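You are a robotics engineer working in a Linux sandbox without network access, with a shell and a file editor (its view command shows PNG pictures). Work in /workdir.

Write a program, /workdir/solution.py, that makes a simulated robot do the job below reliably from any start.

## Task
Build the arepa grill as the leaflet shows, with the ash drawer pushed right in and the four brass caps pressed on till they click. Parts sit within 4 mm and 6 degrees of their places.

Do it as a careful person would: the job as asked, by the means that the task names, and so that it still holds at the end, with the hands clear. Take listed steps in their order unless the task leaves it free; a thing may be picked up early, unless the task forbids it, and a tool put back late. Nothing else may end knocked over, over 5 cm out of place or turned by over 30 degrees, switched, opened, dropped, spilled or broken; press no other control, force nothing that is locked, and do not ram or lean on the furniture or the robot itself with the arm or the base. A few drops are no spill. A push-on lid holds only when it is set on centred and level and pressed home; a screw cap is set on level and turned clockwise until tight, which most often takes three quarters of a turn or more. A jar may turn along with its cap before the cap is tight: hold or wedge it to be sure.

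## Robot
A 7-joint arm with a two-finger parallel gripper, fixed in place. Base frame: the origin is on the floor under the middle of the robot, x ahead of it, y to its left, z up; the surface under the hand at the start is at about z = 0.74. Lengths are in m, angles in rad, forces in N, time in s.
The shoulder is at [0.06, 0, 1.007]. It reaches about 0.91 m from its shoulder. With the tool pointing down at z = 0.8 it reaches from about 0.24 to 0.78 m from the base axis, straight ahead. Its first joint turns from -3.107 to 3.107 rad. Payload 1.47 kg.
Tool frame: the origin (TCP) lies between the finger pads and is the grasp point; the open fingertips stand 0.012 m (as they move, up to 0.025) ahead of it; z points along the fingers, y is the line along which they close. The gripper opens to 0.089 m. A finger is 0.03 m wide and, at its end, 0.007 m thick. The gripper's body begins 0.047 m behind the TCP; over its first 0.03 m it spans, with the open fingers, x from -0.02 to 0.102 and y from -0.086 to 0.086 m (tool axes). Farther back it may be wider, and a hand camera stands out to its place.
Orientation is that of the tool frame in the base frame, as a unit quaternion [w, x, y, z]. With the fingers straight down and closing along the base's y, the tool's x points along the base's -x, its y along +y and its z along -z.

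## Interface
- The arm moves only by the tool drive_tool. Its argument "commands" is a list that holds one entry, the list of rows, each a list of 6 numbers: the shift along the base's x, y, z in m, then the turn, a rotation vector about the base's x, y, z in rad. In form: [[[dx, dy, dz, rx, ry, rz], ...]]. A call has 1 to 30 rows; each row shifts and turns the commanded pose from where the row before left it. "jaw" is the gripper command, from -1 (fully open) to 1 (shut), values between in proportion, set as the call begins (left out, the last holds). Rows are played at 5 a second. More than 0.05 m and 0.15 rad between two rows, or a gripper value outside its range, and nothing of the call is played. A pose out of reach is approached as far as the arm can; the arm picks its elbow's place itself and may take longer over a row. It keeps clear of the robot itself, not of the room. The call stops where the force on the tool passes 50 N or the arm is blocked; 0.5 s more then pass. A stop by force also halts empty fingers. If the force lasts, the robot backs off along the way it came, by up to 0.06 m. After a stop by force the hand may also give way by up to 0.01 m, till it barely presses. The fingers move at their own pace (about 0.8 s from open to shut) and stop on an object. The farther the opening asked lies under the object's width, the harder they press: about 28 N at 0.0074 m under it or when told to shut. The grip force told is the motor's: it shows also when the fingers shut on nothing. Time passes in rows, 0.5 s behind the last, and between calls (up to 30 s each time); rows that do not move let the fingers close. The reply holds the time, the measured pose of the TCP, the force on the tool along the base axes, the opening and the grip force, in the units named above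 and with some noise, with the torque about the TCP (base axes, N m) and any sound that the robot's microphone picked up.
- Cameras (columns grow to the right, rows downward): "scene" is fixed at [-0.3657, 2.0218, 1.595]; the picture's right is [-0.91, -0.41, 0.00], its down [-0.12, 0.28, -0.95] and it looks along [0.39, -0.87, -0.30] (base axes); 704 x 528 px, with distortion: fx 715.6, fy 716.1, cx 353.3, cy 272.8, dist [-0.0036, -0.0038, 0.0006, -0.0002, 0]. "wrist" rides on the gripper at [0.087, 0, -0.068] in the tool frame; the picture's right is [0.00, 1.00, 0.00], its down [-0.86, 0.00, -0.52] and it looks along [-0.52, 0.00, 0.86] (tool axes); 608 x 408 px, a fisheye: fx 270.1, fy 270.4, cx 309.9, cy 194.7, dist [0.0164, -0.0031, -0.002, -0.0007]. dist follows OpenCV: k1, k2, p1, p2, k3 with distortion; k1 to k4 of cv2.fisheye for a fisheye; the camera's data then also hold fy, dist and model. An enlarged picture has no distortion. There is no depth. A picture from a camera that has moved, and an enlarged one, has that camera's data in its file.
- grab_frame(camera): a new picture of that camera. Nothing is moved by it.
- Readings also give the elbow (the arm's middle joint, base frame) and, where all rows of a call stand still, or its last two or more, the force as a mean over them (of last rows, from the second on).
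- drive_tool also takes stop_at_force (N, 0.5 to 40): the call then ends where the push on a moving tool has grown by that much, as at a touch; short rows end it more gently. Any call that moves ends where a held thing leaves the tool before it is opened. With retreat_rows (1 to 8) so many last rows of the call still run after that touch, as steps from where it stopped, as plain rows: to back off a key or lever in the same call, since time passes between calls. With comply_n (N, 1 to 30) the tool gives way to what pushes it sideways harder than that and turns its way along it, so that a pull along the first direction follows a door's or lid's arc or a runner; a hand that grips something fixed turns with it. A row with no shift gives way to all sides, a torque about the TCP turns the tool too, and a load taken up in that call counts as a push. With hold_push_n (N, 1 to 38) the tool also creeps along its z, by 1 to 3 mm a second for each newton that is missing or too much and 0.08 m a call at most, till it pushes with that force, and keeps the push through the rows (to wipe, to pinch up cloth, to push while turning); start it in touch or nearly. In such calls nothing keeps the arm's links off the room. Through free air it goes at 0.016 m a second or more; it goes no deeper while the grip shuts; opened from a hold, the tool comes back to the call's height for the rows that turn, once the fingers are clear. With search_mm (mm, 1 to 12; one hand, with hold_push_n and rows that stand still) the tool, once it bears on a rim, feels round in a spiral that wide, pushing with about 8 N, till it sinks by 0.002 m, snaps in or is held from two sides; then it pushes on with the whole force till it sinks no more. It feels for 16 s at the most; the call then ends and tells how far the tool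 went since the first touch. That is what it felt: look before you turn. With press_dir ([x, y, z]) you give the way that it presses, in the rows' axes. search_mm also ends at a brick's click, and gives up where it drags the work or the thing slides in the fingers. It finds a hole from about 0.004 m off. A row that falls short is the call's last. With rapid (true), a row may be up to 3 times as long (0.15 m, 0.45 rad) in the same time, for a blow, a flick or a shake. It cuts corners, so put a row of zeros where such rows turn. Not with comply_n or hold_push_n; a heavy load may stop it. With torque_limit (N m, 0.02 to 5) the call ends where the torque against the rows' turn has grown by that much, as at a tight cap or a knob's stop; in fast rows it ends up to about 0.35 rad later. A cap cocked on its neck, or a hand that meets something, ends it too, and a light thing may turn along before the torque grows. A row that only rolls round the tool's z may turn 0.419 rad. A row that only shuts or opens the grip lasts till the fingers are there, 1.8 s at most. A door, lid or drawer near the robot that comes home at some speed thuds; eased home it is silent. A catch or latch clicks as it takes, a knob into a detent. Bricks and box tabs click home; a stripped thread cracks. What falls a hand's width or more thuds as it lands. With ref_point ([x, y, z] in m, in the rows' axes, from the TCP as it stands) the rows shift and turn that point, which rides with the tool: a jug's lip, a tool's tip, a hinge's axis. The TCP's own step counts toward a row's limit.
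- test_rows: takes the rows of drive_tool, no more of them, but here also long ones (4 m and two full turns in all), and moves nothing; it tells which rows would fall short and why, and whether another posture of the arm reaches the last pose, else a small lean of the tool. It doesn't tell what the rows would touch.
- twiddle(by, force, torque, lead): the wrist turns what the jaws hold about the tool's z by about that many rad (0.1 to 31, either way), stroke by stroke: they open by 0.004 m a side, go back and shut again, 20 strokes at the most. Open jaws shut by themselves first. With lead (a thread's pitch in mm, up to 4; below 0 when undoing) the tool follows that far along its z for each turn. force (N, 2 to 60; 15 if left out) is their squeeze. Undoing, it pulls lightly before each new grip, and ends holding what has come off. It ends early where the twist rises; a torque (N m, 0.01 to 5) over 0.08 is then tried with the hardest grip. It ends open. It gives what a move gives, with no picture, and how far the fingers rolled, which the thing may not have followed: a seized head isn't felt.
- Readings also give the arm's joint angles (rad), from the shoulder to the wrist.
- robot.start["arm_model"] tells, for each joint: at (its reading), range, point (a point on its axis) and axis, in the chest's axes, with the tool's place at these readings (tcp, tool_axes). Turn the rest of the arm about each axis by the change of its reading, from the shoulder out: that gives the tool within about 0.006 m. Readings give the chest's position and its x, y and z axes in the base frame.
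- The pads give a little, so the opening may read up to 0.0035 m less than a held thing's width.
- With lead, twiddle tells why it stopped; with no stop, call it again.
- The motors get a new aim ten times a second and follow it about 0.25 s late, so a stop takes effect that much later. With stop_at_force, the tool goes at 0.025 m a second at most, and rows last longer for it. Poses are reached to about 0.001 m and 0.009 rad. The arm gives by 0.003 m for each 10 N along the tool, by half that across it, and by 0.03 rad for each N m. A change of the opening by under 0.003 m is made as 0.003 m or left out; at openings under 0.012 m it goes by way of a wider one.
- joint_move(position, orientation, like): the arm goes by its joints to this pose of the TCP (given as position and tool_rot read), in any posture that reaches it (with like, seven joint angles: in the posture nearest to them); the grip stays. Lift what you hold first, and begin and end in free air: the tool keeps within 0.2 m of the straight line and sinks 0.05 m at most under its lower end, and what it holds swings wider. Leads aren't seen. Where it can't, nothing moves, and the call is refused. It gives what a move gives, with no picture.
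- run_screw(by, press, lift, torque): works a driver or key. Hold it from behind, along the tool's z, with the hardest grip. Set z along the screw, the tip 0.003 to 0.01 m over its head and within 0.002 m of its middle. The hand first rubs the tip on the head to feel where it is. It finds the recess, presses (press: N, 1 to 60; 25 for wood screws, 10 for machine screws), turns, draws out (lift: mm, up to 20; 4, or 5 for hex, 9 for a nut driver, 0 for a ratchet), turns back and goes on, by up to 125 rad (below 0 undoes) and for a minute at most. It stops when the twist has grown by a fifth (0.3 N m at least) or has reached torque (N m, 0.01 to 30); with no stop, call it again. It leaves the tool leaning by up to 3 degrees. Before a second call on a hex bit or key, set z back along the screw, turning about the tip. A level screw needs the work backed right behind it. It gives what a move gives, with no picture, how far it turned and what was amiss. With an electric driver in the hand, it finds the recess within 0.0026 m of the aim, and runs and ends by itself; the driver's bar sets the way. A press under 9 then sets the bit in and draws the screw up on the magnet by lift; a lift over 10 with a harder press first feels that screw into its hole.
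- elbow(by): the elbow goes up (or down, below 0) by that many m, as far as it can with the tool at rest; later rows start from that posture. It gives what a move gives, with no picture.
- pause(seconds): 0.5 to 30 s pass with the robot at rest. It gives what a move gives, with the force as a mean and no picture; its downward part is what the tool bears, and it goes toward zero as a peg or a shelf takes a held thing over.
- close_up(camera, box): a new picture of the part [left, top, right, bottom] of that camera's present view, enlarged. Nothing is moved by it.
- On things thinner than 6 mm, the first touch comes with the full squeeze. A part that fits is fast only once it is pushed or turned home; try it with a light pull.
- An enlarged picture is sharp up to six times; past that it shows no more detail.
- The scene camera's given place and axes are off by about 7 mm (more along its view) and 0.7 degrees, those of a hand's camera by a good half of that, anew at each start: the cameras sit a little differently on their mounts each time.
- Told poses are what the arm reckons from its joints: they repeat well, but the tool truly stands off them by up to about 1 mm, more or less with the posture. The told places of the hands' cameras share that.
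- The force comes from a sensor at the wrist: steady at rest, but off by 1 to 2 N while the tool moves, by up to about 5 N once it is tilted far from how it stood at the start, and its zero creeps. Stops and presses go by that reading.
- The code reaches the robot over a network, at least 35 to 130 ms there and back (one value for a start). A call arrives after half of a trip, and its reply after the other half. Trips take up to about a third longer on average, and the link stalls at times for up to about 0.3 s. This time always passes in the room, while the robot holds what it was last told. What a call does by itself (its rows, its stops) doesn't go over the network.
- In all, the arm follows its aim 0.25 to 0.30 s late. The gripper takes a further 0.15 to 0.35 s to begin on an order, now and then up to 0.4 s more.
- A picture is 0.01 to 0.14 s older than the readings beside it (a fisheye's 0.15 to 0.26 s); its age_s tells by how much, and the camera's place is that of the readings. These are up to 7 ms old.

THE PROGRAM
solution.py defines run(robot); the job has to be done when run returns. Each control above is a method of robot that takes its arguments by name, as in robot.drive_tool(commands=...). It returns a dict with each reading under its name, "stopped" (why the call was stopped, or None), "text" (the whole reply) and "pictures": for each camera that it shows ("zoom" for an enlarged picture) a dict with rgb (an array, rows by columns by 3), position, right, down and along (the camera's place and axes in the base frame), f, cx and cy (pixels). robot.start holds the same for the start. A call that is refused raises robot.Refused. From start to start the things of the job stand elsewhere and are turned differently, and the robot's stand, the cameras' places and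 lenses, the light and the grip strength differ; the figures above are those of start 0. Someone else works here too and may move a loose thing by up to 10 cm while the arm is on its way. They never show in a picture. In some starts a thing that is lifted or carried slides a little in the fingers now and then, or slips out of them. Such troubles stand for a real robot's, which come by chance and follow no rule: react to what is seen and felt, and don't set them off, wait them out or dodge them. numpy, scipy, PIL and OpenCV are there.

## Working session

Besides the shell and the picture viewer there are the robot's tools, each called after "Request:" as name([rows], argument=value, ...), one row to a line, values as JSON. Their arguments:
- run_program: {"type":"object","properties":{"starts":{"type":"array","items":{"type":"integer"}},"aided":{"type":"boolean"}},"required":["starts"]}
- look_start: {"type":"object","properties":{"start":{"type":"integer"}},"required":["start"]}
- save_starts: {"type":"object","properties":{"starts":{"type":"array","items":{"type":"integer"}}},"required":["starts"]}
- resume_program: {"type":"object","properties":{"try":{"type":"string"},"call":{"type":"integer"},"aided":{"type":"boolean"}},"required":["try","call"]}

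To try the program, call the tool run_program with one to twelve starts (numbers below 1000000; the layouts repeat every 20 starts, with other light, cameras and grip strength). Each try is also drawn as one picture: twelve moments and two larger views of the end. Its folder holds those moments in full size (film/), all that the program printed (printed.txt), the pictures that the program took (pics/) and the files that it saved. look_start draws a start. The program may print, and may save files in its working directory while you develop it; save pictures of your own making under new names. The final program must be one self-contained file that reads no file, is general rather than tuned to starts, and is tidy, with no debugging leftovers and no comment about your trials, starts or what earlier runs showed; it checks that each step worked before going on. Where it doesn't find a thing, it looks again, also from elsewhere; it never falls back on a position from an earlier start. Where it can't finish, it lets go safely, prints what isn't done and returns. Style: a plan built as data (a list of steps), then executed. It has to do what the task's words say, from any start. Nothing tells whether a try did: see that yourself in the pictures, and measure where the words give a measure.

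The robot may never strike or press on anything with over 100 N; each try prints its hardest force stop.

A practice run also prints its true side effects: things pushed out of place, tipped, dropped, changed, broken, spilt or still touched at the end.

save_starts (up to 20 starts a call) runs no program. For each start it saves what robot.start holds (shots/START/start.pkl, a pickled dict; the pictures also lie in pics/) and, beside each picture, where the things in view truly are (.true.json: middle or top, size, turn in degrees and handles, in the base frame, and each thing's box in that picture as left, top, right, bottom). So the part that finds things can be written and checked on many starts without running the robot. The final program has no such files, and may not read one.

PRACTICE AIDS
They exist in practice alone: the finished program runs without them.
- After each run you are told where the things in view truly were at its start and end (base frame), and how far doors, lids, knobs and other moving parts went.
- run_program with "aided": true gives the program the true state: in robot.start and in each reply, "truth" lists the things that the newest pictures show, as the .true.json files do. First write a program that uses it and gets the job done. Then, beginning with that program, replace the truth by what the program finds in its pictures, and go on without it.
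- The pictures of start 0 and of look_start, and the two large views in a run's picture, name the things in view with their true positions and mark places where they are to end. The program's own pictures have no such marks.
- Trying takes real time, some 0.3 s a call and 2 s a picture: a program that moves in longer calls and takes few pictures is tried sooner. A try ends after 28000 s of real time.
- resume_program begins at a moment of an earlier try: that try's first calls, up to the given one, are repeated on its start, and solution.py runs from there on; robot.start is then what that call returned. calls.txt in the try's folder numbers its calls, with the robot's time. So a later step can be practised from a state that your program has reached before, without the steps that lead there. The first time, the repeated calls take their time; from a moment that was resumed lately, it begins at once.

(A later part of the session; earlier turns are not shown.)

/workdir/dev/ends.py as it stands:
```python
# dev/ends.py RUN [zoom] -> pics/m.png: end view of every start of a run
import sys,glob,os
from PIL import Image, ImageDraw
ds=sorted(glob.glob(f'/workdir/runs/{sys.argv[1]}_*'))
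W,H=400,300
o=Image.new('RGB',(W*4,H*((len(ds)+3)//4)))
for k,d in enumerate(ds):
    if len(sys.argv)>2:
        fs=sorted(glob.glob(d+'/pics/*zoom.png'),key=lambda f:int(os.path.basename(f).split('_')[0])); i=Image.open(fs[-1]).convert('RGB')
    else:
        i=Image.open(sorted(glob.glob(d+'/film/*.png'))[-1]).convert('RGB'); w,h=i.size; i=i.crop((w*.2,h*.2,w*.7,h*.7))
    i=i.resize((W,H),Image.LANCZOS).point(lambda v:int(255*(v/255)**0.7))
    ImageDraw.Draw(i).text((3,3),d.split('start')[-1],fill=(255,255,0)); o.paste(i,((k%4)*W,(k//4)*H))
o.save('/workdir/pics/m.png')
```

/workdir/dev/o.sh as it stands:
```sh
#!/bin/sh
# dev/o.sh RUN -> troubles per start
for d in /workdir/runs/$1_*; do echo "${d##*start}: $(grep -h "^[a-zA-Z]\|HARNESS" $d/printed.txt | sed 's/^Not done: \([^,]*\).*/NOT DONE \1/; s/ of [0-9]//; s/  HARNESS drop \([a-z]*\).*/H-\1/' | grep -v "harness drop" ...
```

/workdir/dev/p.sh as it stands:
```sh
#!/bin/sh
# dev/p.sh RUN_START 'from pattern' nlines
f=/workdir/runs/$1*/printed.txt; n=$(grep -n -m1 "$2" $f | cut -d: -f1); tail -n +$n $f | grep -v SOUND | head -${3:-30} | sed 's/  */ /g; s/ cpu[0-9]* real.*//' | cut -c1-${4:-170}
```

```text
                                                                                                                                                                                                                                                                                                                                                                                                                                                                                                                                                                                                                                                                                                                                                                                                                                                                                                                                                                                                                                                                                                                                                                                                                                                           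                                                                                                                                                                                                                                                                                                                                                                                                                                                                                                                                                                                                                                                                                                                                                                                                                                                                                                                                                                                                                                                                                                                                                                                                                                                                                                    END c523 t1011 cpu67 real1344 rss437

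start 191: the program ran to its end; ended at 1413 s after 687 calls; force stops 0; side effects: none; picture: runs/029_start191/film.png
truly, at the start (base frame, m): grill base middle [0.61, 0.035, 0.757], turned 55.0 degrees; grooved corner post middle [0.435, 0.39, 0.813], turned -90.0 degrees; grooved corner post middle [0.435, 0.336, 0.813], turned -90.0 degrees; grooved corner post middle [0.435, 0.282, 0.813], turned -90.0 degrees; grooved corner post middle [0.435, 0.228, 0.813], turned -90.0 degrees; notched side panel middle [0.689, 0.315, 0.797], turned -90.0 degrees; ledged end panel middle [0.584, 0.315, 0.797], turned -90.0 degrees; notched side panel middle [0.639, 0.315, 0.797], turned -90.0 degrees; ledged end panel middle [0.531, 0.315, 0.797], turned -90.0 degrees; ash drawer middle [0.79, -0.434, 0.749], turned 86.0 degrees; charcoal grate middle [0.622, -0.202, 0.762], turned -1.0 degrees; grill bar middle [0.399, -0.368, 0.765], turned 0.0 degrees; grill bar middle [0.427, -0.368, 0.765], turned 0.0 degrees; grill bar middle [0.453, -0.368, 0.765], turned 0.0 degrees; grill bar middle [0.481, -0.368, 0.765], turned 0.0 degrees; grill bar middle [0.509, -0.368, 0.765], turned 0.0 degrees
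truly, at the end (base frame, m): grill base middle [0.586, 0.016, 0.757], turned -109.0 degrees; grooved corner post middle [0.486, -0.06, 0.815], turned 161.0 degrees; grooved corner post middle [0.555, 0.138, 0.816], turned -109.0 degrees; grooved corner post middle [0.619, -0.107, 0.816], turned -109.0 degrees; grooved corner post middle [0.688, 0.091, 0.816], turned -109.0 degrees; notched side panel middle [0.52, 0.039, 0.821], turned -109.0 degrees; ledged end panel middle [0.553, -0.083, 0.821], turned 161.0 degrees; notched side panel middle [0.653, -0.008, 0.821], turned -109.0 degrees; ledged end panel middle [0.622, 0.114, 0.821], turned 160.0 degrees; ash drawer middle [0.571, 0.022, 0.761], turned -109.0 degrees; charcoal grate middle [0.587, 0.016, 0.828], turned 71.0 degrees; grill bar middle [0.612, 0.086, 0.863], turned 71.0 degrees; grill bar middle [0.603, 0.058, 0.863], turned 70.0 degrees; grill bar middle [0.593, 0.029, 0.863], turned 70.0 degrees; grill bar middle [0.583, 0.001, 0.863], turned 71.0 degrees; grill bar middle [0.573, -0.027, 0.863], turned 71.0 degrees
                                                                                                                                                                                                                                                                                                                                                                                                                                                                                                                                                                                                                                                                                                                                                                                                                                                                                                                                                                                                                                                                                                                                                                                                                                                                                                                                           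                                                                                                                                                                                                                                                                                                                                                                                                                                                                                                                                                                                                                                                                                                                                                                                                                                                                                                                                                                                                                                                                                                                                                                                                                   END c687 t1412 cpu148 real1847 rss455

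start 192: the program ran to its end; ended at 992 s after 493 calls; force stops 0; side effects: none; picture: runs/029_start192/film.png
truly, at the start (base frame, m): grill base middle [0.531, -0.077, 0.757], turned -135.0 degrees; grooved corner post middle [0.385, 0.29, 0.813], turned -90.0 degrees; grooved corner post middle [0.385, 0.236, 0.813], turned -90.0 degrees; grooved corner post middle [0.385, 0.182, 0.813], turned -90.0 degrees; grooved corner post middle [0.385, 0.128, 0.813], turned -90.0 degrees; notched side panel middle [0.639, 0.215, 0.797], turned -90.0 degrees; ledged end panel middle [0.534, 0.215, 0.797], turned -90.0 degrees; notched side panel middle [0.589, 0.215, 0.797], turned -90.0 degrees; ledged end panel middle [0.481, 0.215, 0.797], turned -90.0 degrees; ash drawer middle [0.674, -0.531, 0.749], turned 55.0 degrees; charcoal grate middle [0.565, -0.315, 0.762], turned 0.0 degrees; grill bar middle [0.349, -0.468, 0.765], turned 0.0 degrees; grill bar middle [0.377, -0.468, 0.765], turned 0.0 degrees; grill bar middle [0.403, -0.468, 0.765], turned 0.0 degrees; grill bar middle [0.431, -0.468, 0.765], turned 0.0 degrees; grill bar middle [0.459, -0.468, 0.765], turned 0.0 degrees
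truly, at the end (base frame, m): grill base middle [0.573, -0.088, 0.757], turned -79.0 degrees; grooved corner post middle [0.525, -0.205, 0.815], turned -79.0 degrees; grooved corner post middle [0.484, 0.001, 0.815], turned -79.0 degrees; grooved corner post middle [0.663, -0.177, 0.816], turned -79.0 degrees; grooved corner post middle [0.622, 0.029, 0.816], turned -79.0 degrees; notched side panel middle [0.504, -0.102, 0.821], turned -79.0 degrees; ledged end panel middle [0.595, -0.191, 0.821], turned -168.0 degrees; notched side panel middle [0.642, -0.074, 0.821], turned 101.0 degrees; ledged end panel middle [0.553, 0.015, 0.821], turned -169.0 degrees; ash drawer middle [0.557, -0.091, 0.761], turned -79.0 degrees; charcoal grate middle [0.575, -0.088, 0.828], turned 102.0 degrees; grill bar middle [0.56, -0.015, 0.863], turned 101.0 degrees; grill bar middle [0.566, -0.044, 0.863], turned 101.0 degrees; grill bar middle [0.572, -0.073, 0.863], turned 102.0 degrees; grill bar middle [0.578, -0.103, 0.863], turned 101.0 degrees; grill bar middle [0.583, -0.132, 0.863], turned 102.0 degrees
                                                                                                                                                                                                                                                                                                                                                                                                                                                                                                                                                                                                                                                                                                                                                                                                                                                                                                                                                                                                                                                                                                                                                                                                                                                                                                                                 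                                                                                                                                                                                                                                                                                                                                                                                                                                                                                                                                                                                                                                                                                                                                                                                                                                                                                                                                                                                                                                                                                                                                                                                                                               END c493 t992 cpu74 real1337 rss506

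start 193: the program ran to its end; ended at 1473 s after 696 calls; force stops 0; side effects: none; picture: runs/029_start193/film.png
truly, at the start (base frame, m): grill base middle [0.66, -0.035, 0.757], turned 167.0 degrees; grooved corner post middle [0.535, 0.34, 0.813], turned -90.0 degrees; grooved corner post middle [0.535, 0.286, 0.813], turned -90.0 degrees; grooved corner post middle [0.535, 0.232, 0.813], turned -90.0 degrees; grooved corner post middle [0.535, 0.178, 0.813], turned -90.0 degrees; notched side panel middle [0.789, 0.265, 0.797], turned -90.0 degrees; ledged end panel middle [0.684, 0.265, 0.797], turned -90.0 degrees; notched side panel middle [0.739, 0.265, 0.797], turned -90.0 degrees; ledged end panel middle [0.631, 0.265, 0.797], turned -90.0 degrees; ash drawer middle [0.777, -0.49, 0.749], turned 123.0 degrees; charcoal grate middle [0.727, -0.242, 0.762], turned -1.0 degrees; grill bar middle [0.499, -0.418, 0.765], turned 0.0 degrees; grill bar middle [0.527, -0.418, 0.765], turned 0.0 degrees; grill bar middle [0.553, -0.418, 0.765], turned 0.0 degrees; grill bar middle [0.581, -0.418, 0.765], turned 0.0 degrees; grill bar middle [0.609, -0.418, 0.765], turned 0.0 degrees
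truly, at the end (base frame, m): grill base middle [0.58, -0.036, 0.757], turned -76.0 degrees; grooved corner post middle [0.539, -0.156, 0.815], turned -75.0 degrees; grooved corner post middle [0.487, 0.048, 0.815], turned -76.0 degrees; grooved corner post middle [0.676, -0.121, 0.816], turned -76.0 degrees; grooved corner post middle [0.623, 0.083, 0.816], turned -76.0 degrees; notched side panel middle [0.513, -0.054, 0.821], turned -76.0 degrees; ledged end panel middle [0.608, -0.138, 0.821], turned -166.0 degrees; notched side panel middle [0.649, -0.019, 0.821], turned 104.0 degrees; ledged end panel middle [0.556, 0.066, 0.821], turned -166.0 degrees; ash drawer middle [0.565, -0.04, 0.761], turned -76.0 degrees; charcoal grate middle [0.582, -0.037, 0.828], turned 104.0 degrees; grill bar middle [0.563, 0.036, 0.863], turned 104.0 degrees; grill bar middle [0.571, 0.007, 0.863], turned 104.0 degrees; grill bar middle [0.578, -0.022, 0.863], turned 104.0 degrees; grill bar middle [0.585, -0.05, 0.863], turned 104.0 degrees; grill bar middle [0.593, -0.08, 0.863], turned 104.0 degrees
                                                                                                                                                                                                                                                                                                                                                                                                                                                                                                                                                                                                                                                                                                                                                                                                                                                                                                                                                                                                                                                                                                                                                                                                                                                                                                                                      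                                                                                                                                                                                                                                                                                                                                                                                                                                                                                                                                                                                                                                                                                                                                                                                                                                                                                                                                                                                                                                                                                                                                                                                                                        END c696 t1473 cpu178 real1881 rss502

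start 194: the program ran to its end; ended at 1038 s after 521 calls; force stops 0; side effects: none; picture: runs/029_start194/film.png
truly, at the start (base frame, m): grill base middle [0.53, -0.059, 0.757], turned -89.0 degrees; grooved corner post middle [0.385, 0.29, 0.813], turned -90.0 degrees; grooved corner post middle [0.385, 0.236, 0.813], turned -90.0 degrees; grooved corner post middle [0.385, 0.182, 0.813], turned -90.0 degrees; grooved corner post middle [0.385, 0.128, 0.813], turned -90.0 degrees; notched side panel middle [0.639, 0.215, 0.797], turned -90.0 degrees; ledged end panel middle [0.534, 0.215, 0.797], turned -90.0 degrees; notched side panel middle [0.589, 0.215, 0.797], turned -90.0 degrees; ledged end panel middle [0.481, 0.215, 0.797], turned -90.0 degrees; ash drawer middle [0.757, -0.491, 0.749], turned -21.0 degrees; charcoal grate middle [0.571, -0.301, 0.762], turned 7.0 degrees; grill bar middle [0.349, -0.468, 0.765], turned 0.0 degrees; grill bar middle [0.377, -0.468, 0.765], turned 0.0 degrees; grill bar middle [0.403, -0.468, 0.765], turned 0.0 degrees; grill bar middle [0.431, -0.468, 0.765], turned 0.0 degrees; grill bar middle [0.459, -0.468, 0.765], turned 0.0 degrees
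truly, at the end (base frame, m): grill base middle [0.564, -0.061, 0.757], turned -76.0 degrees; grooved corner post middle [0.521, -0.18, 0.815], turned -76.0 degrees; grooved corner post middle [0.471, 0.024, 0.815], turned -76.0 degrees; grooved corner post middle [0.658, -0.146, 0.816], turned -76.0 degrees; grooved corner post middle [0.607, 0.058, 0.816], turned -76.0 degrees; notched side panel middle [0.496, -0.078, 0.821], turned 104.0 degrees; ledged end panel middle [0.59, -0.163, 0.821], turned -166.0 degrees; notched side panel middle [0.633, -0.044, 0.821], turned 104.0 degrees; ledged end panel middle [0.54, 0.041, 0.821], turned -166.0 degrees; ash drawer middle [0.548, -0.065, 0.761], turned -76.0 degrees; charcoal grate middle [0.565, -0.061, 0.828], turned 105.0 degrees; grill bar middle [0.547, 0.012, 0.863], turned 104.0 degrees; grill bar middle [0.554, -0.017, 0.863], turned 104.0 degrees; grill bar middle [0.562, -0.047, 0.863], turned 104.0 degrees; grill bar middle [0.569, -0.076, 0.863], turned 104.0 degrees; grill bar middle [0.576, -0.104, 0.863], turned 104.0 degrees
                                                                                                                                                                                                                                                                                                                                                                                                                                                                                                                                                                                                                                                                                                                                                                                                                                                                                                                                                                                                                                                                                                                                                                                                                                                                                                                                    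                                                                                                                                                                                                                                                                                                                                                                                                                                                                                                                                                                                                                                                                                                                                                                                                                                                                                                                                                                                                                                                                                                                                                                                                                           END c521 t1038 cpu76 real1392 rss478

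start 195: the program ran to its end; ended at 1190 s after 637 calls; force stops 0; side effects: none; picture: runs/029_start195/film.png
truly, at the start (base frame, m): grill base middle [0.688, 0.083, 0.757], turned -167.0 degrees; grooved corner post middle [0.535, 0.44, 0.813], turned -90.0 degrees; grooved corner post middle [0.535, 0.386, 0.813], turned -90.0 degrees; grooved corner post middle [0.535, 0.332, 0.813], turned -90.0 degrees; grooved corner post middle [0.535, 0.278, 0.813], turned -90.0 degrees; notched side panel middle [0.789, 0.365, 0.797], turned -90.0 degrees; ledged end panel middle [0.684, 0.365, 0.797], turned -90.0 degrees; notched side panel middle [0.739, 0.365, 0.797], turned -90.0 degrees; ledged end panel middle [0.631, 0.365, 0.797], turned -90.0 degrees; ash drawer middle [0.808, -0.439, 0.749], turned 167.0 degrees; charcoal grate middle [0.735, -0.137, 0.762], turned 14.0 degrees; grill bar middle [0.499, -0.318, 0.765], turned 0.0 degrees; grill bar middle [0.527, -0.318, 0.765], turned 0.0 degrees; grill bar middle [0.553, -0.318, 0.765], turned 0.0 degrees; grill bar middle [0.581, -0.318, 0.765], turned 0.0 degrees; grill bar middle [0.609, -0.318, 0.765], turned 0.0 degrees
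truly, at the end (base frame, m): grill base middle [0.586, 0.068, 0.757], turned -113.0 degrees; grooved corner post middle [0.481, -0.002, 0.815], turned -113.0 degrees; grooved corner post middle [0.562, 0.192, 0.815], turned -113.0 degrees; grooved corner post middle [0.61, -0.056, 0.815], turned -113.0 degrees; grooved corner post middle [0.691, 0.138, 0.815], turned -113.0 degrees; notched side panel middle [0.522, 0.095, 0.821], turned 67.0 degrees; ledged end panel middle [0.546, -0.03, 0.821], turned 157.0 degrees; notched side panel middle [0.651, 0.041, 0.821], turned -113.0 degrees; ledged end panel middle [0.627, 0.165, 0.821], turned 157.0 degrees; ash drawer middle [0.571, 0.075, 0.761], turned -113.0 degrees; charcoal grate middle [0.587, 0.067, 0.828], turned 67.0 degrees; grill bar middle [0.617, 0.137, 0.863], turned 67.0 degrees; grill bar middle [0.605, 0.109, 0.863], turned 67.0 degrees; grill bar middle [0.594, 0.081, 0.863], turned 67.0 degrees; grill bar middle [0.582, 0.054, 0.863], turned 67.0 degrees; grill bar middle [0.569, 0.026, 0.863], turned 67.0 degrees
                                                                                                                                                                                                                                                                                                                                                                                                                                                                                                                                                                                                                                                                                                                                                                                                                                                                                                                                                                                                                                                                                                                                                                                                                                                                                                                                              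                                                                                                                                                                                                                                                                                                                                                                                                                                                                                                                                                                                                                                                                                                                                                                                                                                                                                                                                                                                                                                                                                                                                                                                                                END c637 t1190 cpu100 real1536 rss461
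```

```bash
cd /workdir && dev/o.sh 029 | cut -c1-400; python dev/ends.py 029 zoom
```

```text
184: base: the fingers did not close on the part; unfolds 4
185: post 2: the arm was stopped on its way;post 3: the arm was stopped on its way;drawer 1: a pose is out of reach; unfolds 6
186: base: the fingers did not close on the part; unfolds 4
187:  unfolds 4
188: base: the fingers did not close on the part;drawer 1: the drawer did not go right in;5x drawer 1: there is no grip for the drawer;NOT DONE drawer 1; unfolds 4
189: bar 6: the base is not where it was; unfolds 5
190:  unfolds 5
191: 3x side panel 2: the side panel did not go down;side panel 2: the side panel slipped out of the fingers; unfolds 5
192: side panel 2: the arm was stopped on its way; unfolds 5
193: 2x drawer 1: a pose is out of reach;cap 3: the arm was stopped on its way; unfolds 10
194:  unfolds 4
195: finding the parts: the base was not felt where it was seen;cap 3: the arm was stopped on its way; unfolds 5
```

```bash
cd /workdir && dev/p.sh 029_start188 '== clearing' 60 200; echo ------; dev/p.sh 029_start185 '== post 2' 48 200
```

```text
== clearing the drawer's lane c313 t644
 s73 c316 base sup 0.73/1096 d[-0.2 0.4 0.0][0.0 0.0 -0.0]
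 s74 c317 grate sup 0.87/344 d[-0.1 0.2 0.0][0.0 0.0 -0.0]
 s75 c318 cap sup 0.97/62 d[-0.2 0.0 0.0][0.0 0.0 -0.1]
 s76 c319 cap sup 0.97/68 d[-0.0 0.1 0.0][0.0 0.0 -0.1]
 s77 c320 cap sup 0.88/25 d[-0.0 -0.0 0.0][0.0 0.0 0.6]
== drawer 1 of 1 c320 t649
 shift drawer tilt 0 to [630 -530 740] tilt 0 drop 0 lean 35>35 cpu73
 take drawer [693.5 -513.8 739.7] cost 1.7 lean 35 w 3 stretch 0.638 roll -78
 s78 c323 drawer sup 0.96/430 d[0.3 -0.4 0.7][0.0 0.0 0.1]
 c331 t676 at [638.7 -455.6 773.2] F[-0.1 0.2 -1.8] w3.2 touch 
 let go at [405.2 27.1 0.7] F[-0.1 0.2 -1.8] w3.2
 s79 c336 drawer sup 0.84/508 d[0.9 1.6 0.0][0.0 0.0 -0.2]
 take drawer [630.9 -528.4 739.7] cost 0.6 lean 18 w 30 stretch 0.602 roll 126
 unfold c336
 s80 c341 drawer sup 0.74/522 d[0.7 -0.6 0.7][0.0 0.0 -0.0]
 s81 c349 drawer (held) sup 0.67>0.66>0.67>0.67/210 d[0.8 -0.4 0.2][0.2 -0.5 -0.3]
 s82 c349 base sup 0.74/188 d[0.6 3.8 0.0][0.0 0.0 -0.2]
 c350 t716 at [289.6 -173.2 882.7] F[0.0 0.2 -2.5] w30.0 None OUT OF REACH
 new keys {'out of reach, approached as far as the arm can': 'row 1'}
 elbow c349 2.0s [-76 -45 32 166 48 55 91] > [-73 -44 29 167 46 53 93]
 let go at [0.5 -22.6 13.0] F[-0.1 0.2 -3.0] w30.0
 c359 t738 at [423.1 -153.9 779.4] F[-1.0 0.5 -0.3] w0.0 touch 
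 push short 4.4 F[-1.0 0.5 -0.3] 
 c360 t740 at [423.2 -153.9 779.5] F[-0.8 0.6 -0.1] w0.0 touch 
 push short 4.3 F[-0.8 0.6 -0.1] 
 c361 t741 at [423.0 -154.1 779.6] F[-1.1 0.7 0.2] w0.0 touch 
 push short 4.5 F[-1.1 0.7 0.2] 
 unfold c362
 s83 c367 base sup 0.62>0.62/1294 d[-4.0 0.2 0.0][0.0 0.0 0.1]
drawer 1 of 1: the drawer did not go right in
 HUNT drawer c367 t755 from [517 -138 762]
 views 3: 0.65 [524 -137 21] t0 | 0.63 [557 -131 22] t0 | 0.52* [515 -138 22] t0
 views 6: 0.73 [556 -131 22] t0 | 0.39 [549 -133 22] t0
== drawer 1 of 1 c379 t779
 shove drawer c379 caution 1.00
drawer 1 of 1: there is no grip for the drawer
== drawer 1 of 1 c379 t779
 shove drawer c379 caution 0.67
drawer 1 of 1: there is no grip for the drawer
== drawer 1 of 1 c379 t779
 shove drawer c379 caution 0.33
drawer 1 of 1: there is no grip for the drawer
== drawer 1 of 1 c379 t779
 shove drawer c379 caution 0.00
drawer 1 of 1: there is no grip for the drawer
== drawer 1 of 1 c379 t779
 shove drawer c379 caution 0.00
drawer 1 of 1: there is no grip for the drawer
Not done: drawer 1 of 1, grate 1 of 1, bar 1 of 6, bar 2 of 6, bar 3 of 6, bar 4 of 6, bar 5 of 6, bar 6 of 6, cap 1 of 4, cap 2 of 4, cap 3 of 4, cap 4 of 4, withdrawing
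 END c381 t812
------
== post 2 of 4 c129 t251
 take post [384.9 183.1 752.2] cost 0.0 lean 0 w 22 stretch 0.312 roll 30
 s35 c131 post sup 0.93/540 d[0.7 -0.4 0.6][0.0 0.0 -0.0]
 c136 t265 at [448.6 113.6 923.0] F[-0.2 0.1 0.0] w0.0 stopped in row 9: the held thing left the tool; the commanded pose is now the measured one 
post 2 of 4: the arm was stopped on its way
 HUNT post c137 t266 from [449 114 882]
 views 3: 0.70 [442 155 72] t0 | 0.25* [664 -167 76] t0 | 0.25 [392 188 94] t0
 views 6: 0.88 [441 154 72] t0
== post 2 of 4 c150 t294
 take post [440.9 154.2 750.9] cost 0.0 lean 0 w 22 stretch 0.348 roll 21
 s36 c153 post sup 0.91/552 d[0.3 -0.5 -0.2][-0.0 -0.0 -0.9]
 s37 c160 post (held) sup 0.94/241 d[0.7 -0.8 1.0][-0.5 -0.1 0.2]
 s38 c160 base sup 0.79/326 d[0.0 0.9 0.0][0.0 0.0 0.1]
 let go at [105.3 70.6 14.3] F[-3.5 0.8 7.4] w22.0
 s39 c165 post sup 0.94/544 d[0.7 -0.4 0.3][-0.1 -0.0 -0.3]
== post 3 of 4 c165 t329
 take post [385.1 237.1 752.2] cost 0.0 lean 0 w 22 stretch 0.340 roll 36
 s40 c167 post sup 0.93/534 d[0.1 -0.2 0.3][0.0 0.2 0.0]
 c172 t346 at [494.5 57.6 922.3] F[-0.3 0.0 0.1] w0.0 stopped in row 17: the held thing left the tool; the commanded pose is now the measured one 
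post 3 of 4: the arm was stopped on its way
 HUNT post c173 t347 from [494 57 881]
 views 3: 0.67 [413 72 11] t90 | 0.55 [401 71 11] t90 | 0.47 [420 73 11] t90
 views 6: 0.78 [415 72 11] t90 | 0.64 [402 70 11] t90 | 0.56 [420 73 11] t90
== post 3 of 4 c186 t376
 shift post tilt 90 to [377 -71 751] tilt 90 drop 0 lean 20>20 cpu80
 take post [475.9 79.0 751.6] cost 4.4 lean 20 w 22 stretch 0.366 roll 4
 s41 c189 post sup 0.82/366 d[0.5 -0.5 0.1][-0.0 0.0 0.0]
 c197 t418 at [369.3 -0.3 770.9] F[0.0 -0.3 0.8] w22.0 touch 
 let go at [-39.0 -197.7 11.9] F[0.0 -0.3 0.8] w22.0
 s42 c202 post sup 0.80/382 d[0.2 1.5 0.0][0.0 0.0 -0.7]
 take post [376.6 -69.7 751.2] cost 3.6 lean 35 w 22 stretch 0.255 roll 106
 s43 c205 post sup 0.87/258 d[-0.4 0.5 0.2][0.0 0.0 -0.0]
 s44 c213 post (held) sup 0.87/131 d[-0.6 -0.2 0.7][-0.3 0.2 -0.1]
 s45 c213 base sup 0.81/258 d[1.4 -0.0 0.0][0.0 0.0 -0.5]
 c215 t457 at [494.6 -4.9 830.4] F[-0.5 -0.4 0.8] w22.0 touch 
 let go at [-105.4 -70.1 13.7] F[-0.5 -0.4 0.8] w22.0
 s46 c218 post sup 0.90/223 d[0.1 -0.1 -0.3][0.0 0.2 0.0]
== post 4 of 4 c218 t461
 take post [385.3 291.1 752.2] cost 0.0 lean 0 w 22 stretch 0.373 roll 42
 s47 c220 post sup 0.94/543 d[-0.0 -0.1 0.6][0.0 0.0 -0.1]
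 s48 c228 post (held) sup 0.93/244 d[0.2 -0.7 0.7][-0.4 -0.1 0.2]
 s49 c228 base sup 0.75/208 d[-0.9 2.2 0.0][0.0 0.0 0.3]
 c230 t489 at [528.0 -192.2 858.1] F[-0.4 -0.4 0.5] w22.0 touch 
 let go at [104.8 -69.6 14.3] F[-0.4 -0.4 0.5] w22.0
 s50 c233 post sup 0.91/535 d[0.0 -0.1 0.4][-0.0 0.1 -0.2]
== side panel 1 of 2 c233 t492
 take side panel [588.5 215.3 750.2] cost 0.0 lean 0 w 3 stretch 0.501 roll -68
 s51 c236 side panel sup 0.79/141 d[-0.6 -2.2 -0.1][-1.5 0.1 -0.1]
```

```bash
cd /workdir && dev/p.sh 029_start191 '== side panel 2' 64 200; echo ------; dev/p.sh 029_start193 '== drawer' 40 200; cat dev/v.py | head -30
```

```text
== side panel 2 of 2 c257 t500
 take side panel [689.8 313.5 750.1] cost 0.8 lean 25 w 3 stretch 0.590 roll -70
 s71 c259 side panel sup 0.82/158 d[-0.4 -2.3 -0.0][-1.5 -0.0 -0.0]
 s72 c267 side panel (held) sup 0.64>0.76>0.79/103 d[0.9 1.0 13.2][0.5 -3.3 -0.2]
 s73 c267 base sup 0.75/559 d[0.0 0.6 -0.0][0.0 0.0 -0.0]
 c271 t528 at [519.7 29.4 926.6] F[-1.6 -4.6 -0.8] w2.8 touch 
side panel 2 of 2: the side panel did not go down
 square up c272
 c276 t539 at [449.0 48.7 896.2] F[-0.1 -0.4 -3.0] w2.8 touch 
== side panel 2 of 2 c280 t547
 s74 c282 side panel (held) sup 0.80/102 d[0.9 0.3 -0.1][0.0 0.1 -0.0]
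 s75 c282 base sup 0.74/554 d[-0.3 -0.1 -0.0][0.0 0.0 -0.0]
 c285 t555 at [521.9 37.2 969.7] F[-0.2 -1.0 -2.1] w2.8 touch 
side panel 2 of 2: the side panel did not go down
 square up c286
 c290 t566 at [447.8 29.9 832.8] F[-0.2 -0.8 -2.7] w2.8 touch 
== side panel 2 of 2 c294 t572
 s76 c296 side panel (held) sup 0.78/105 d[0.3 1.4 -0.1][0.2 0.1 -0.2]
 s77 c296 base sup 0.75/556 d[0.3 -0.3 -0.0][0.0 0.0 0.0]
 c301 t583 at [521.6 38.0 969.0] F[-0.3 -0.9 -1.2] w2.8 touch 
side panel 2 of 2: the side panel did not go down
 c304 t593 at [442.4 569.5 828.9] F[-0.1 0.0 -2.1] w2.8 touch 
 let go at [-456.1 -355.6 4.7] F[-0.1 0.0 -2.1] w2.8
 HUNT side panel c306 t596 from [424 566 787]
 views 3: 0.91 [432 595 1] t90 | 0.60 [432 595 1] t90 | 0.19 [417 570 39] t37
 views 6: 0.94 [432 594 2] t90 | 0.59 [432 594 2] t90
== side panel 2 of 2 c319 t622
 shove side panel c319 caution 1.00
 c325 t646 at [437.5 595.2 767.6] F[0.0 -0.4 0.9] w0.0 touch 
 HUNT side panel c327 t653 from [487 548 742]
 views 3: 0.90* [486 544 1] t90 | 0.65 [483 573 1] t90 | 0.56 [486 543 1] t90
 views 6: 0.94* [486 543 1] t90 | 0.67 [483 573 2] t90 | 0.58 [487 543 1] t90
 take side panel [439.8 536.9 741.9] cost 8.6 lean 0 w 19 stretch 0.634 roll 40
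 s78 c343 side panel sup 0.72>0.72/250 d[0.0 0.1 -0.9][-0.0 -0.0 0.1]
 c348 t703 at [543.4 520.2 880.5] F[-0.1 -0.3 0.5] w0.0 stopped in row 25: the held thing left the tool; the commanded pose is now the measured one 
side panel 2 of 2: the side panel slipped out of the fingers
 HUNT side panel c349 t704 from [486 543 856]
 views 3: 0.90 [554 543 1] t90 | 0.64 [554 543 1] t90 | 0.40 [480 539 1] t90
 views 6: 0.95 [554 542 1] t90 | 0.57 [554 542 1] t90
== side panel 2 of 2 c362 t732
 shove side panel c362 caution 0.67
 c366 t763 at [549.0 539.7 771.5] F[-0.3 -0.6 0.8] w0.0 touch 
 HUNT side panel c368 t770 from [503 531 742]
 views 3: 0.91 [493 526 1] t90 | 0.68 [494 556 1] t90 | 0.57 [493 526 1] t90
 views 6: 0.95 [494 525 1] t90 | 0.69 [495 555 1] t90 | 0.58 [494 525 1] t90
 take side panel [446.6 526.6 741.6] cost 8.6 lean 0 w 19 stretch 0.616 roll 48
 s79 c384 side panel sup 0.72/257 d[-0.1 0.6 -0.1][-0.0 -0.0 -0.0]
 s80 c390 side panel (held) sup 0.86/192 d[0.0 0.0 -0.0][0.0 -0.0 0.0]
 swing: tilt 15 tool lean 0 w18.8
 s81 c392 side panel (held) sup 0.82/202 d[-0.9 -0.6 0.4][-2.1 1.6 -0.1]
 s82 c392 base sup 0.74/824 d[-0.2 -0.1 -0.0][0.0 0.0 -0.0]
 c396 t839 at [515.3 6.1 890.4] F[-0.8 -0.7 -1.8] w18.8 touch 
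 let go at [-0.2 -70.4 34.2] F[-0.8 -0.7 -1.8] w18.8
 s83 c400 side panel sup 0.85/237 d[-0.4 0.7 -0.0][0.2 -0.0 0.3]
== end panel 1 of 2 c400 t844
 take end panel [532.8 313.7 750.1] cost 0.0 lean 0 w 3 stretch 0.497 roll -56
 s84 c403 end panel sup 0.84/203 d[0.1 1.5 0.1][1.6 -0.2 0.0]
 s85 c409 end panel (held) sup 0.88/91 d[1.3 0.3 -1.9][0.4 -0.6 -0.1]
 s86 c409 base sup 0.71>0.71/517 d[-0.3 0.1 -0.0][0.0 0.0 -0.0]
 c413 t877 at [621.7 113.9 861.0] F[-1.0 -0.7 -1.9] w2.8 touch 
 let go at [-105.1 -0.3 36.2] F[-1.0 -0.7 -1.9] w2.8
 s87 c417 end panel sup 0.92/161 d[0.2 -1.3 0.2][-0.5 -0.1 -0.2]
== end panel 2 of 2 c417 t882
 take end panel [586.3 313.6 750.1] cost 0.0 lean 0 w 3 stretch 0.542 roll -59
------
== drawer 1 of 1 c350 t669
 shift drawer tilt 0 to [530 -610 741] tilt 0 drop 0 lean 48>48 cpu57
 take drawer [778.0 -491.1 741.0] cost 3.8 lean 48 w 3 stretch 0.635 roll 32
 s95 c353 drawer sup 0.82/568 d[0.5 1.0 0.8][0.0 0.0 0.1]
 c359 t695 at [479.7 -568.9 773.0] F[0.6 -0.7 0.1] w2.8 touch 
 let go at [543.1 -192.0 0.2] F[0.6 -0.7 0.1] w2.8
 unfold c361
 s96 c366 drawer sup 0.91/504 d[0.8 -0.0 0.0][0.0 0.0 0.1]
 take drawer [530.8 -610.0 741.0] cost 0.6 lean 18 w 30 stretch 0.574 roll -138
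 s97 c370 drawer sup 0.80/517 d[0.8 0.6 0.4][0.0 0.0 0.3]
 s98 c377 drawer (held) sup 0.73/207 d[0.4 -0.5 0.5][-0.1 -0.0 0.2]
 s99 c377 base sup 0.57>0.57/195 d[0.1 -1.2 0.0][0.0 0.0 0.4]
 c378 t743 at [339.8 -97.2 883.7] F[0.3 -0.4 -2.2] w30.0 None OUT OF REACH
 new keys {'out of reach, approached as far as the arm can': 'row 1'}
 elbow c377 1.6s [-74 -57 48 165 62 64 96] > [-72 -55 47 166 61 62 97]
 c379 t744 at [338.1 -99.6 836.0] F[0.1 -0.7 -2.0] w30.0 None OUT OF REACH
drawer 1 of 1: a pose is out of reach
== drawer 1 of 1 c379 t744
 unfold c379
 c382 t748 at [337.9 -99.7 1111.0] F[0.4 -0.6 -1.9] w30.0 None OUT OF REACH
 elbow c381 1.0s [-81 -57 26 133 39 96 106] > [-81 -57 26 133 39 96 106]
 s100 c384 drawer (held) sup 0.68>0.68>0.68>0.68/210 d[0.2 0.2 0.2][0.1 -0.0 -0.0]
 s101 c384 base sup 0.63>0.63/193 d[0.0 -0.1 0.0][0.0 0.0 -0.1]
 c385 t753 at [336.7 -100.3 884.4] F[0.2 -0.7 -1.8] w30.0 None OUT OF REACH
 elbow c384 2.0s [-76 -58 49 165 63 66 94] > [-73 -56 47 166 61 63 95]
 c386 t755 at [337.5 -100.7 834.8] F[0.6 -0.6 -2.2] w30.0 None OUT OF REACH
drawer 1 of 1: a pose is out of reach
 unfold c386
 c389 t758 at [337.3 -100.3 1110.4] F[0.4 -0.7 -1.9] w30.0 None OUT OF REACH
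 elbow c388 1.0s [-80 -56 25 133 39 95 106] > [-80 -56 25 133 39 95 106]
 c392 t774 at [528.5 -530.1 772.7] F[0.2 -0.2 -0.9] w30.0 touch 
 let go at [542.6 -190.3 -0.4] F[0.2 -0.2 -0.9] w30.0
 HUNT drawer c394 t778 from [533 -610 750]
 unfold c394
 views 3: 0.66* [534 -611 9] t0 | 0.60 [537 -645 9] t0 | 0.06* [565 -41 22] t0
 views 6: 0.75 [534 -611 10] t0
== drawer 1 of 1 c409 t808
 take drawer [533.5 -610.9 741.3] cost 0.6 lean 18 w 30 stretch 0.575 roll -139
 s102 c413 drawer sup 0.78/517 d[0.3 0.0 -0.2][-0.0 -0.0 0.1]
 s103 c420 drawer (held) sup 0.61>0.62>0.71>0.71/213 d[0.1 -0.0 0.5][0.3 0.4 0.3]
# python dev/v.py RUNDIR n n n -> overlays of recorded fits
exec(open('/workdir/dev/tools.py').read())
def rec(run,n):
    d=pickle.load(open(f'/workdir/runs/{run}/s{int(n):03d}.pkl','rb'))
    if d['rgb'].ndim<3: d['rgb']=cv2.imdecode(d['rgb'],1)
    v=View(dict(rgb=d['rgb'],f=d['focal'][0],fy=d['focal'][1],cx=d['centre'][0],cy=d['centre'][1],position=d['told'][:3,3],right=d['told'][:3,0],down=d['told'][:3,1],along=d['told'][:3,2]),[(finger_shape(round(d['opening'],3)),d['tool'])],np.eye(4))
    v.fisheye=d['fisheye']; v.pose=d['pose']; d['view']=v
    d['shape']=loaded_shape(d['name'],[(n,p) for n,p in d['group'] if n!=d['name']]); d['solids']=[(SHAPES[n],p) for n,p in d['others']]
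    return d
if __name__=='__main__':
    ims=[]; run=None
    for a in sys.argv[1:]:
        if '_' in a: run=a; continue
        d=rec(run,a); im=draw(d['view'],[(d['shape'],d['after'])],d['solids'],k=1.0 if len(sys.argv)>5 else 1.3)
        cv2.putText(im,f"{run} {a} {d['name']}",(5,15),0,.5,(255,255,0),1); ims.append(im)
    sheet(ims,min(3,len(ims)))
```

```bash
cd /workdir && awk '/^--38[0-3] /,/^--384 /' runs/029_start193/texts.txt | grep -v "^wrist\|^chest\|^finger\|^grip\|^tool_rot" | cut -c1-220 | head -40; sed -n 378,386p runs/029_start193/calls.txt; echo; dev/p.sh 029_start193 's103 c420' 12 200; grep -n "50 N\|force on" runs/029_start185/printed.txt | cut -c1-250; dev/p.sh 029_start185 '== drawer' 22 200
```

```text
--380 drive_tool {}
clock: 747.1
position: [0.3379, -0.0997, 1.1111]
mean force: [0.26, -0.38, -1.76]
joint angles: [-1.421, -0.993, 0.456, 2.316, 0.689, 1.67, 1.843]
elbow: [0.0501, 0.2211, 1.2059]
joints allow a turn about the tool's z of: [1.92, 0.0]
--382 elbow {'by': 0.3}
clock: 748.1
position: [0.3379, -0.0997, 1.111]
joint angles: [-1.421, -0.995, 0.457, 2.318, 0.689, 1.67, 1.843]
elbow: [0.0501, 0.2211, 1.2059]
out of reach, approached as far as the arm can: row 1
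--383 drive_tool {}
clock: 751.4
position: [0.3366, -0.1003, 0.8843]
mean force: [0.57, -0.87, -2.5]
joint angles: [-1.323, -1.018, 0.853, 2.885, 1.098, 1.155, 1.635]
elbow: [0.0422, 0.2341, 1.19]
joints allow a turn about the tool's z of: [1.571, -0.873]
--384 close_up {'camera': 'wrist', 'box': [111, 181, 507, 348]}
378 743.0 s elbow
379 744.2 s drive_tool
380 747.1 s drive_tool
381 748.1 s elbow
382 751.4 s drive_tool
383 751.5 s close_up
384 753.4 s elbow
385 754.6 s drive_tool
386 757.5 s drive_tool

 s103 c420 drawer (held) sup 0.61>0.62>0.71>0.71/213 d[0.1 -0.0 0.5][0.3 0.4 0.3]
 s104 c420 base sup 0.65>0.65/191 d[0.2 1.0 0.0][0.0 0.0 0.1]
 let go at [-0.8 -22.0 11.9] F[-0.3 -3.2 -1.3] w30.0
 c430 t868 at [468.6 -66.5 780.8] F[-0.9 -0.5 0.7] w0.0 touch 
 push short -0.5 F[-0.9 -0.5 0.7] 
 s105 c433 drawer sup 0.65>0.65/191 d[0.4 -1.7 0.6][0.0 0.0 -1.4]
== grate 1 of 1 c433 t872
 take grate [711.9 -270.3 741.0] cost 0.0 lean 0 w 11 stretch 0.630 roll 68
 s106 c436 grate sup 0.79/492 d[-1.1 0.9 0.8][0.0 0.0 -0.1]
 s107 c443 grate (held) sup 0.76/454 d[-0.7 -0.2 0.6][-0.2 0.6 -0.0]
 s108 c443 base sup 0.55>0.55/691 d[-0.4 0.7 0.0][0.0 0.0 -0.3]
 c445 t901 at [582.7 -36.7 855.6] F[0.0 -0.5 -1.9] w11.6 touch 
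36:    c86 t177 at [548.8 -148.8 771.5] F[0.5 -1.4 1.2] w70.0 stopped in row 7: the force on the tool passed its limit at 50 N (the readings are from after the stop); the commanded pose is now the measured one  
37:    new keys {'stops so far': '1, the hardest at 50 N'}
== drawer 1 of 1 c319 t666
 shift drawer tilt 0 to [650 -490 740] tilt 0 drop 0 lean 35>35 cpu91
 take drawer [744.9 -493.3 740.2] cost 3.3 lean 35 w 3 stretch 0.624 roll 23
 s73 c322 drawer sup 0.91/538 d[-0.1 0.3 0.5][0.0 0.0 0.0]
 c328 t691 at [601.0 -452.8 773.6] F[0.2 -1.0 -1.0] w2.8 touch 
 let go at [420.7 0.5 0.1] F[0.2 -1.0 -1.0] w2.8
 unfold c330
 s74 c335 drawer sup 0.86/508 d[1.7 0.9 0.0][0.0 0.0 -0.3]
 take drawer [651.7 -489.1 740.2] cost 0.6 lean 18 w 30 stretch 0.587 roll -129
 s75 c339 drawer sup 0.70>0.70/520 d[-0.0 1.1 0.3][0.0 0.0 -0.1]
 s76 c346 drawer (held) sup 0.66>0.66>0.66>0.66/202 d[-1.0 -0.6 0.3][-0.4 -0.4 -0.1]
 s77 c346 base sup 0.67>0.68/191 d[0.9 0.9 0.0][0.0 0.0 0.5]
 c347 t738 at [328.6 -116.4 883.6] F[-0.3 -0.5 -2.1] w30.1 None OUT OF REACH
 new keys {'out of reach, approached as far as the arm can': 'row 1'}
 elbow c346 1.7s [-73 -55 44 167 59 61 99] > [-71 -53 43 167 57 58 100]
 c348 t739 at [330.0 -120.2 822.4] F[-0.1 -0.6 -1.6] w30.1 None OUT OF REACH
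drawer 1 of 1: a pose is out of reach
== drawer 1 of 1 c348 t739
 unfold c348
 c351 t743 at [329.8 -119.9 1109.6] F[0.1 -0.6 -1.3] w30.1 None OUT OF REACH
 elbow c350 1.0s [-81 -56 25 133 37 93 109] > [-81 -56 25 133 37 93 109]
 s78 c353 drawer (held) sup 0.61>0.64>0.68>0.64/201 d[-0.7 -0.4 0.1][-0.0 -0.0 0.1]
```

```bash
cd /workdir && OMP_NUM_THREADS=1 python dev/v.py 029_start191 72 74 76 75 029_start188 82 83
```

```text
(no output)
```

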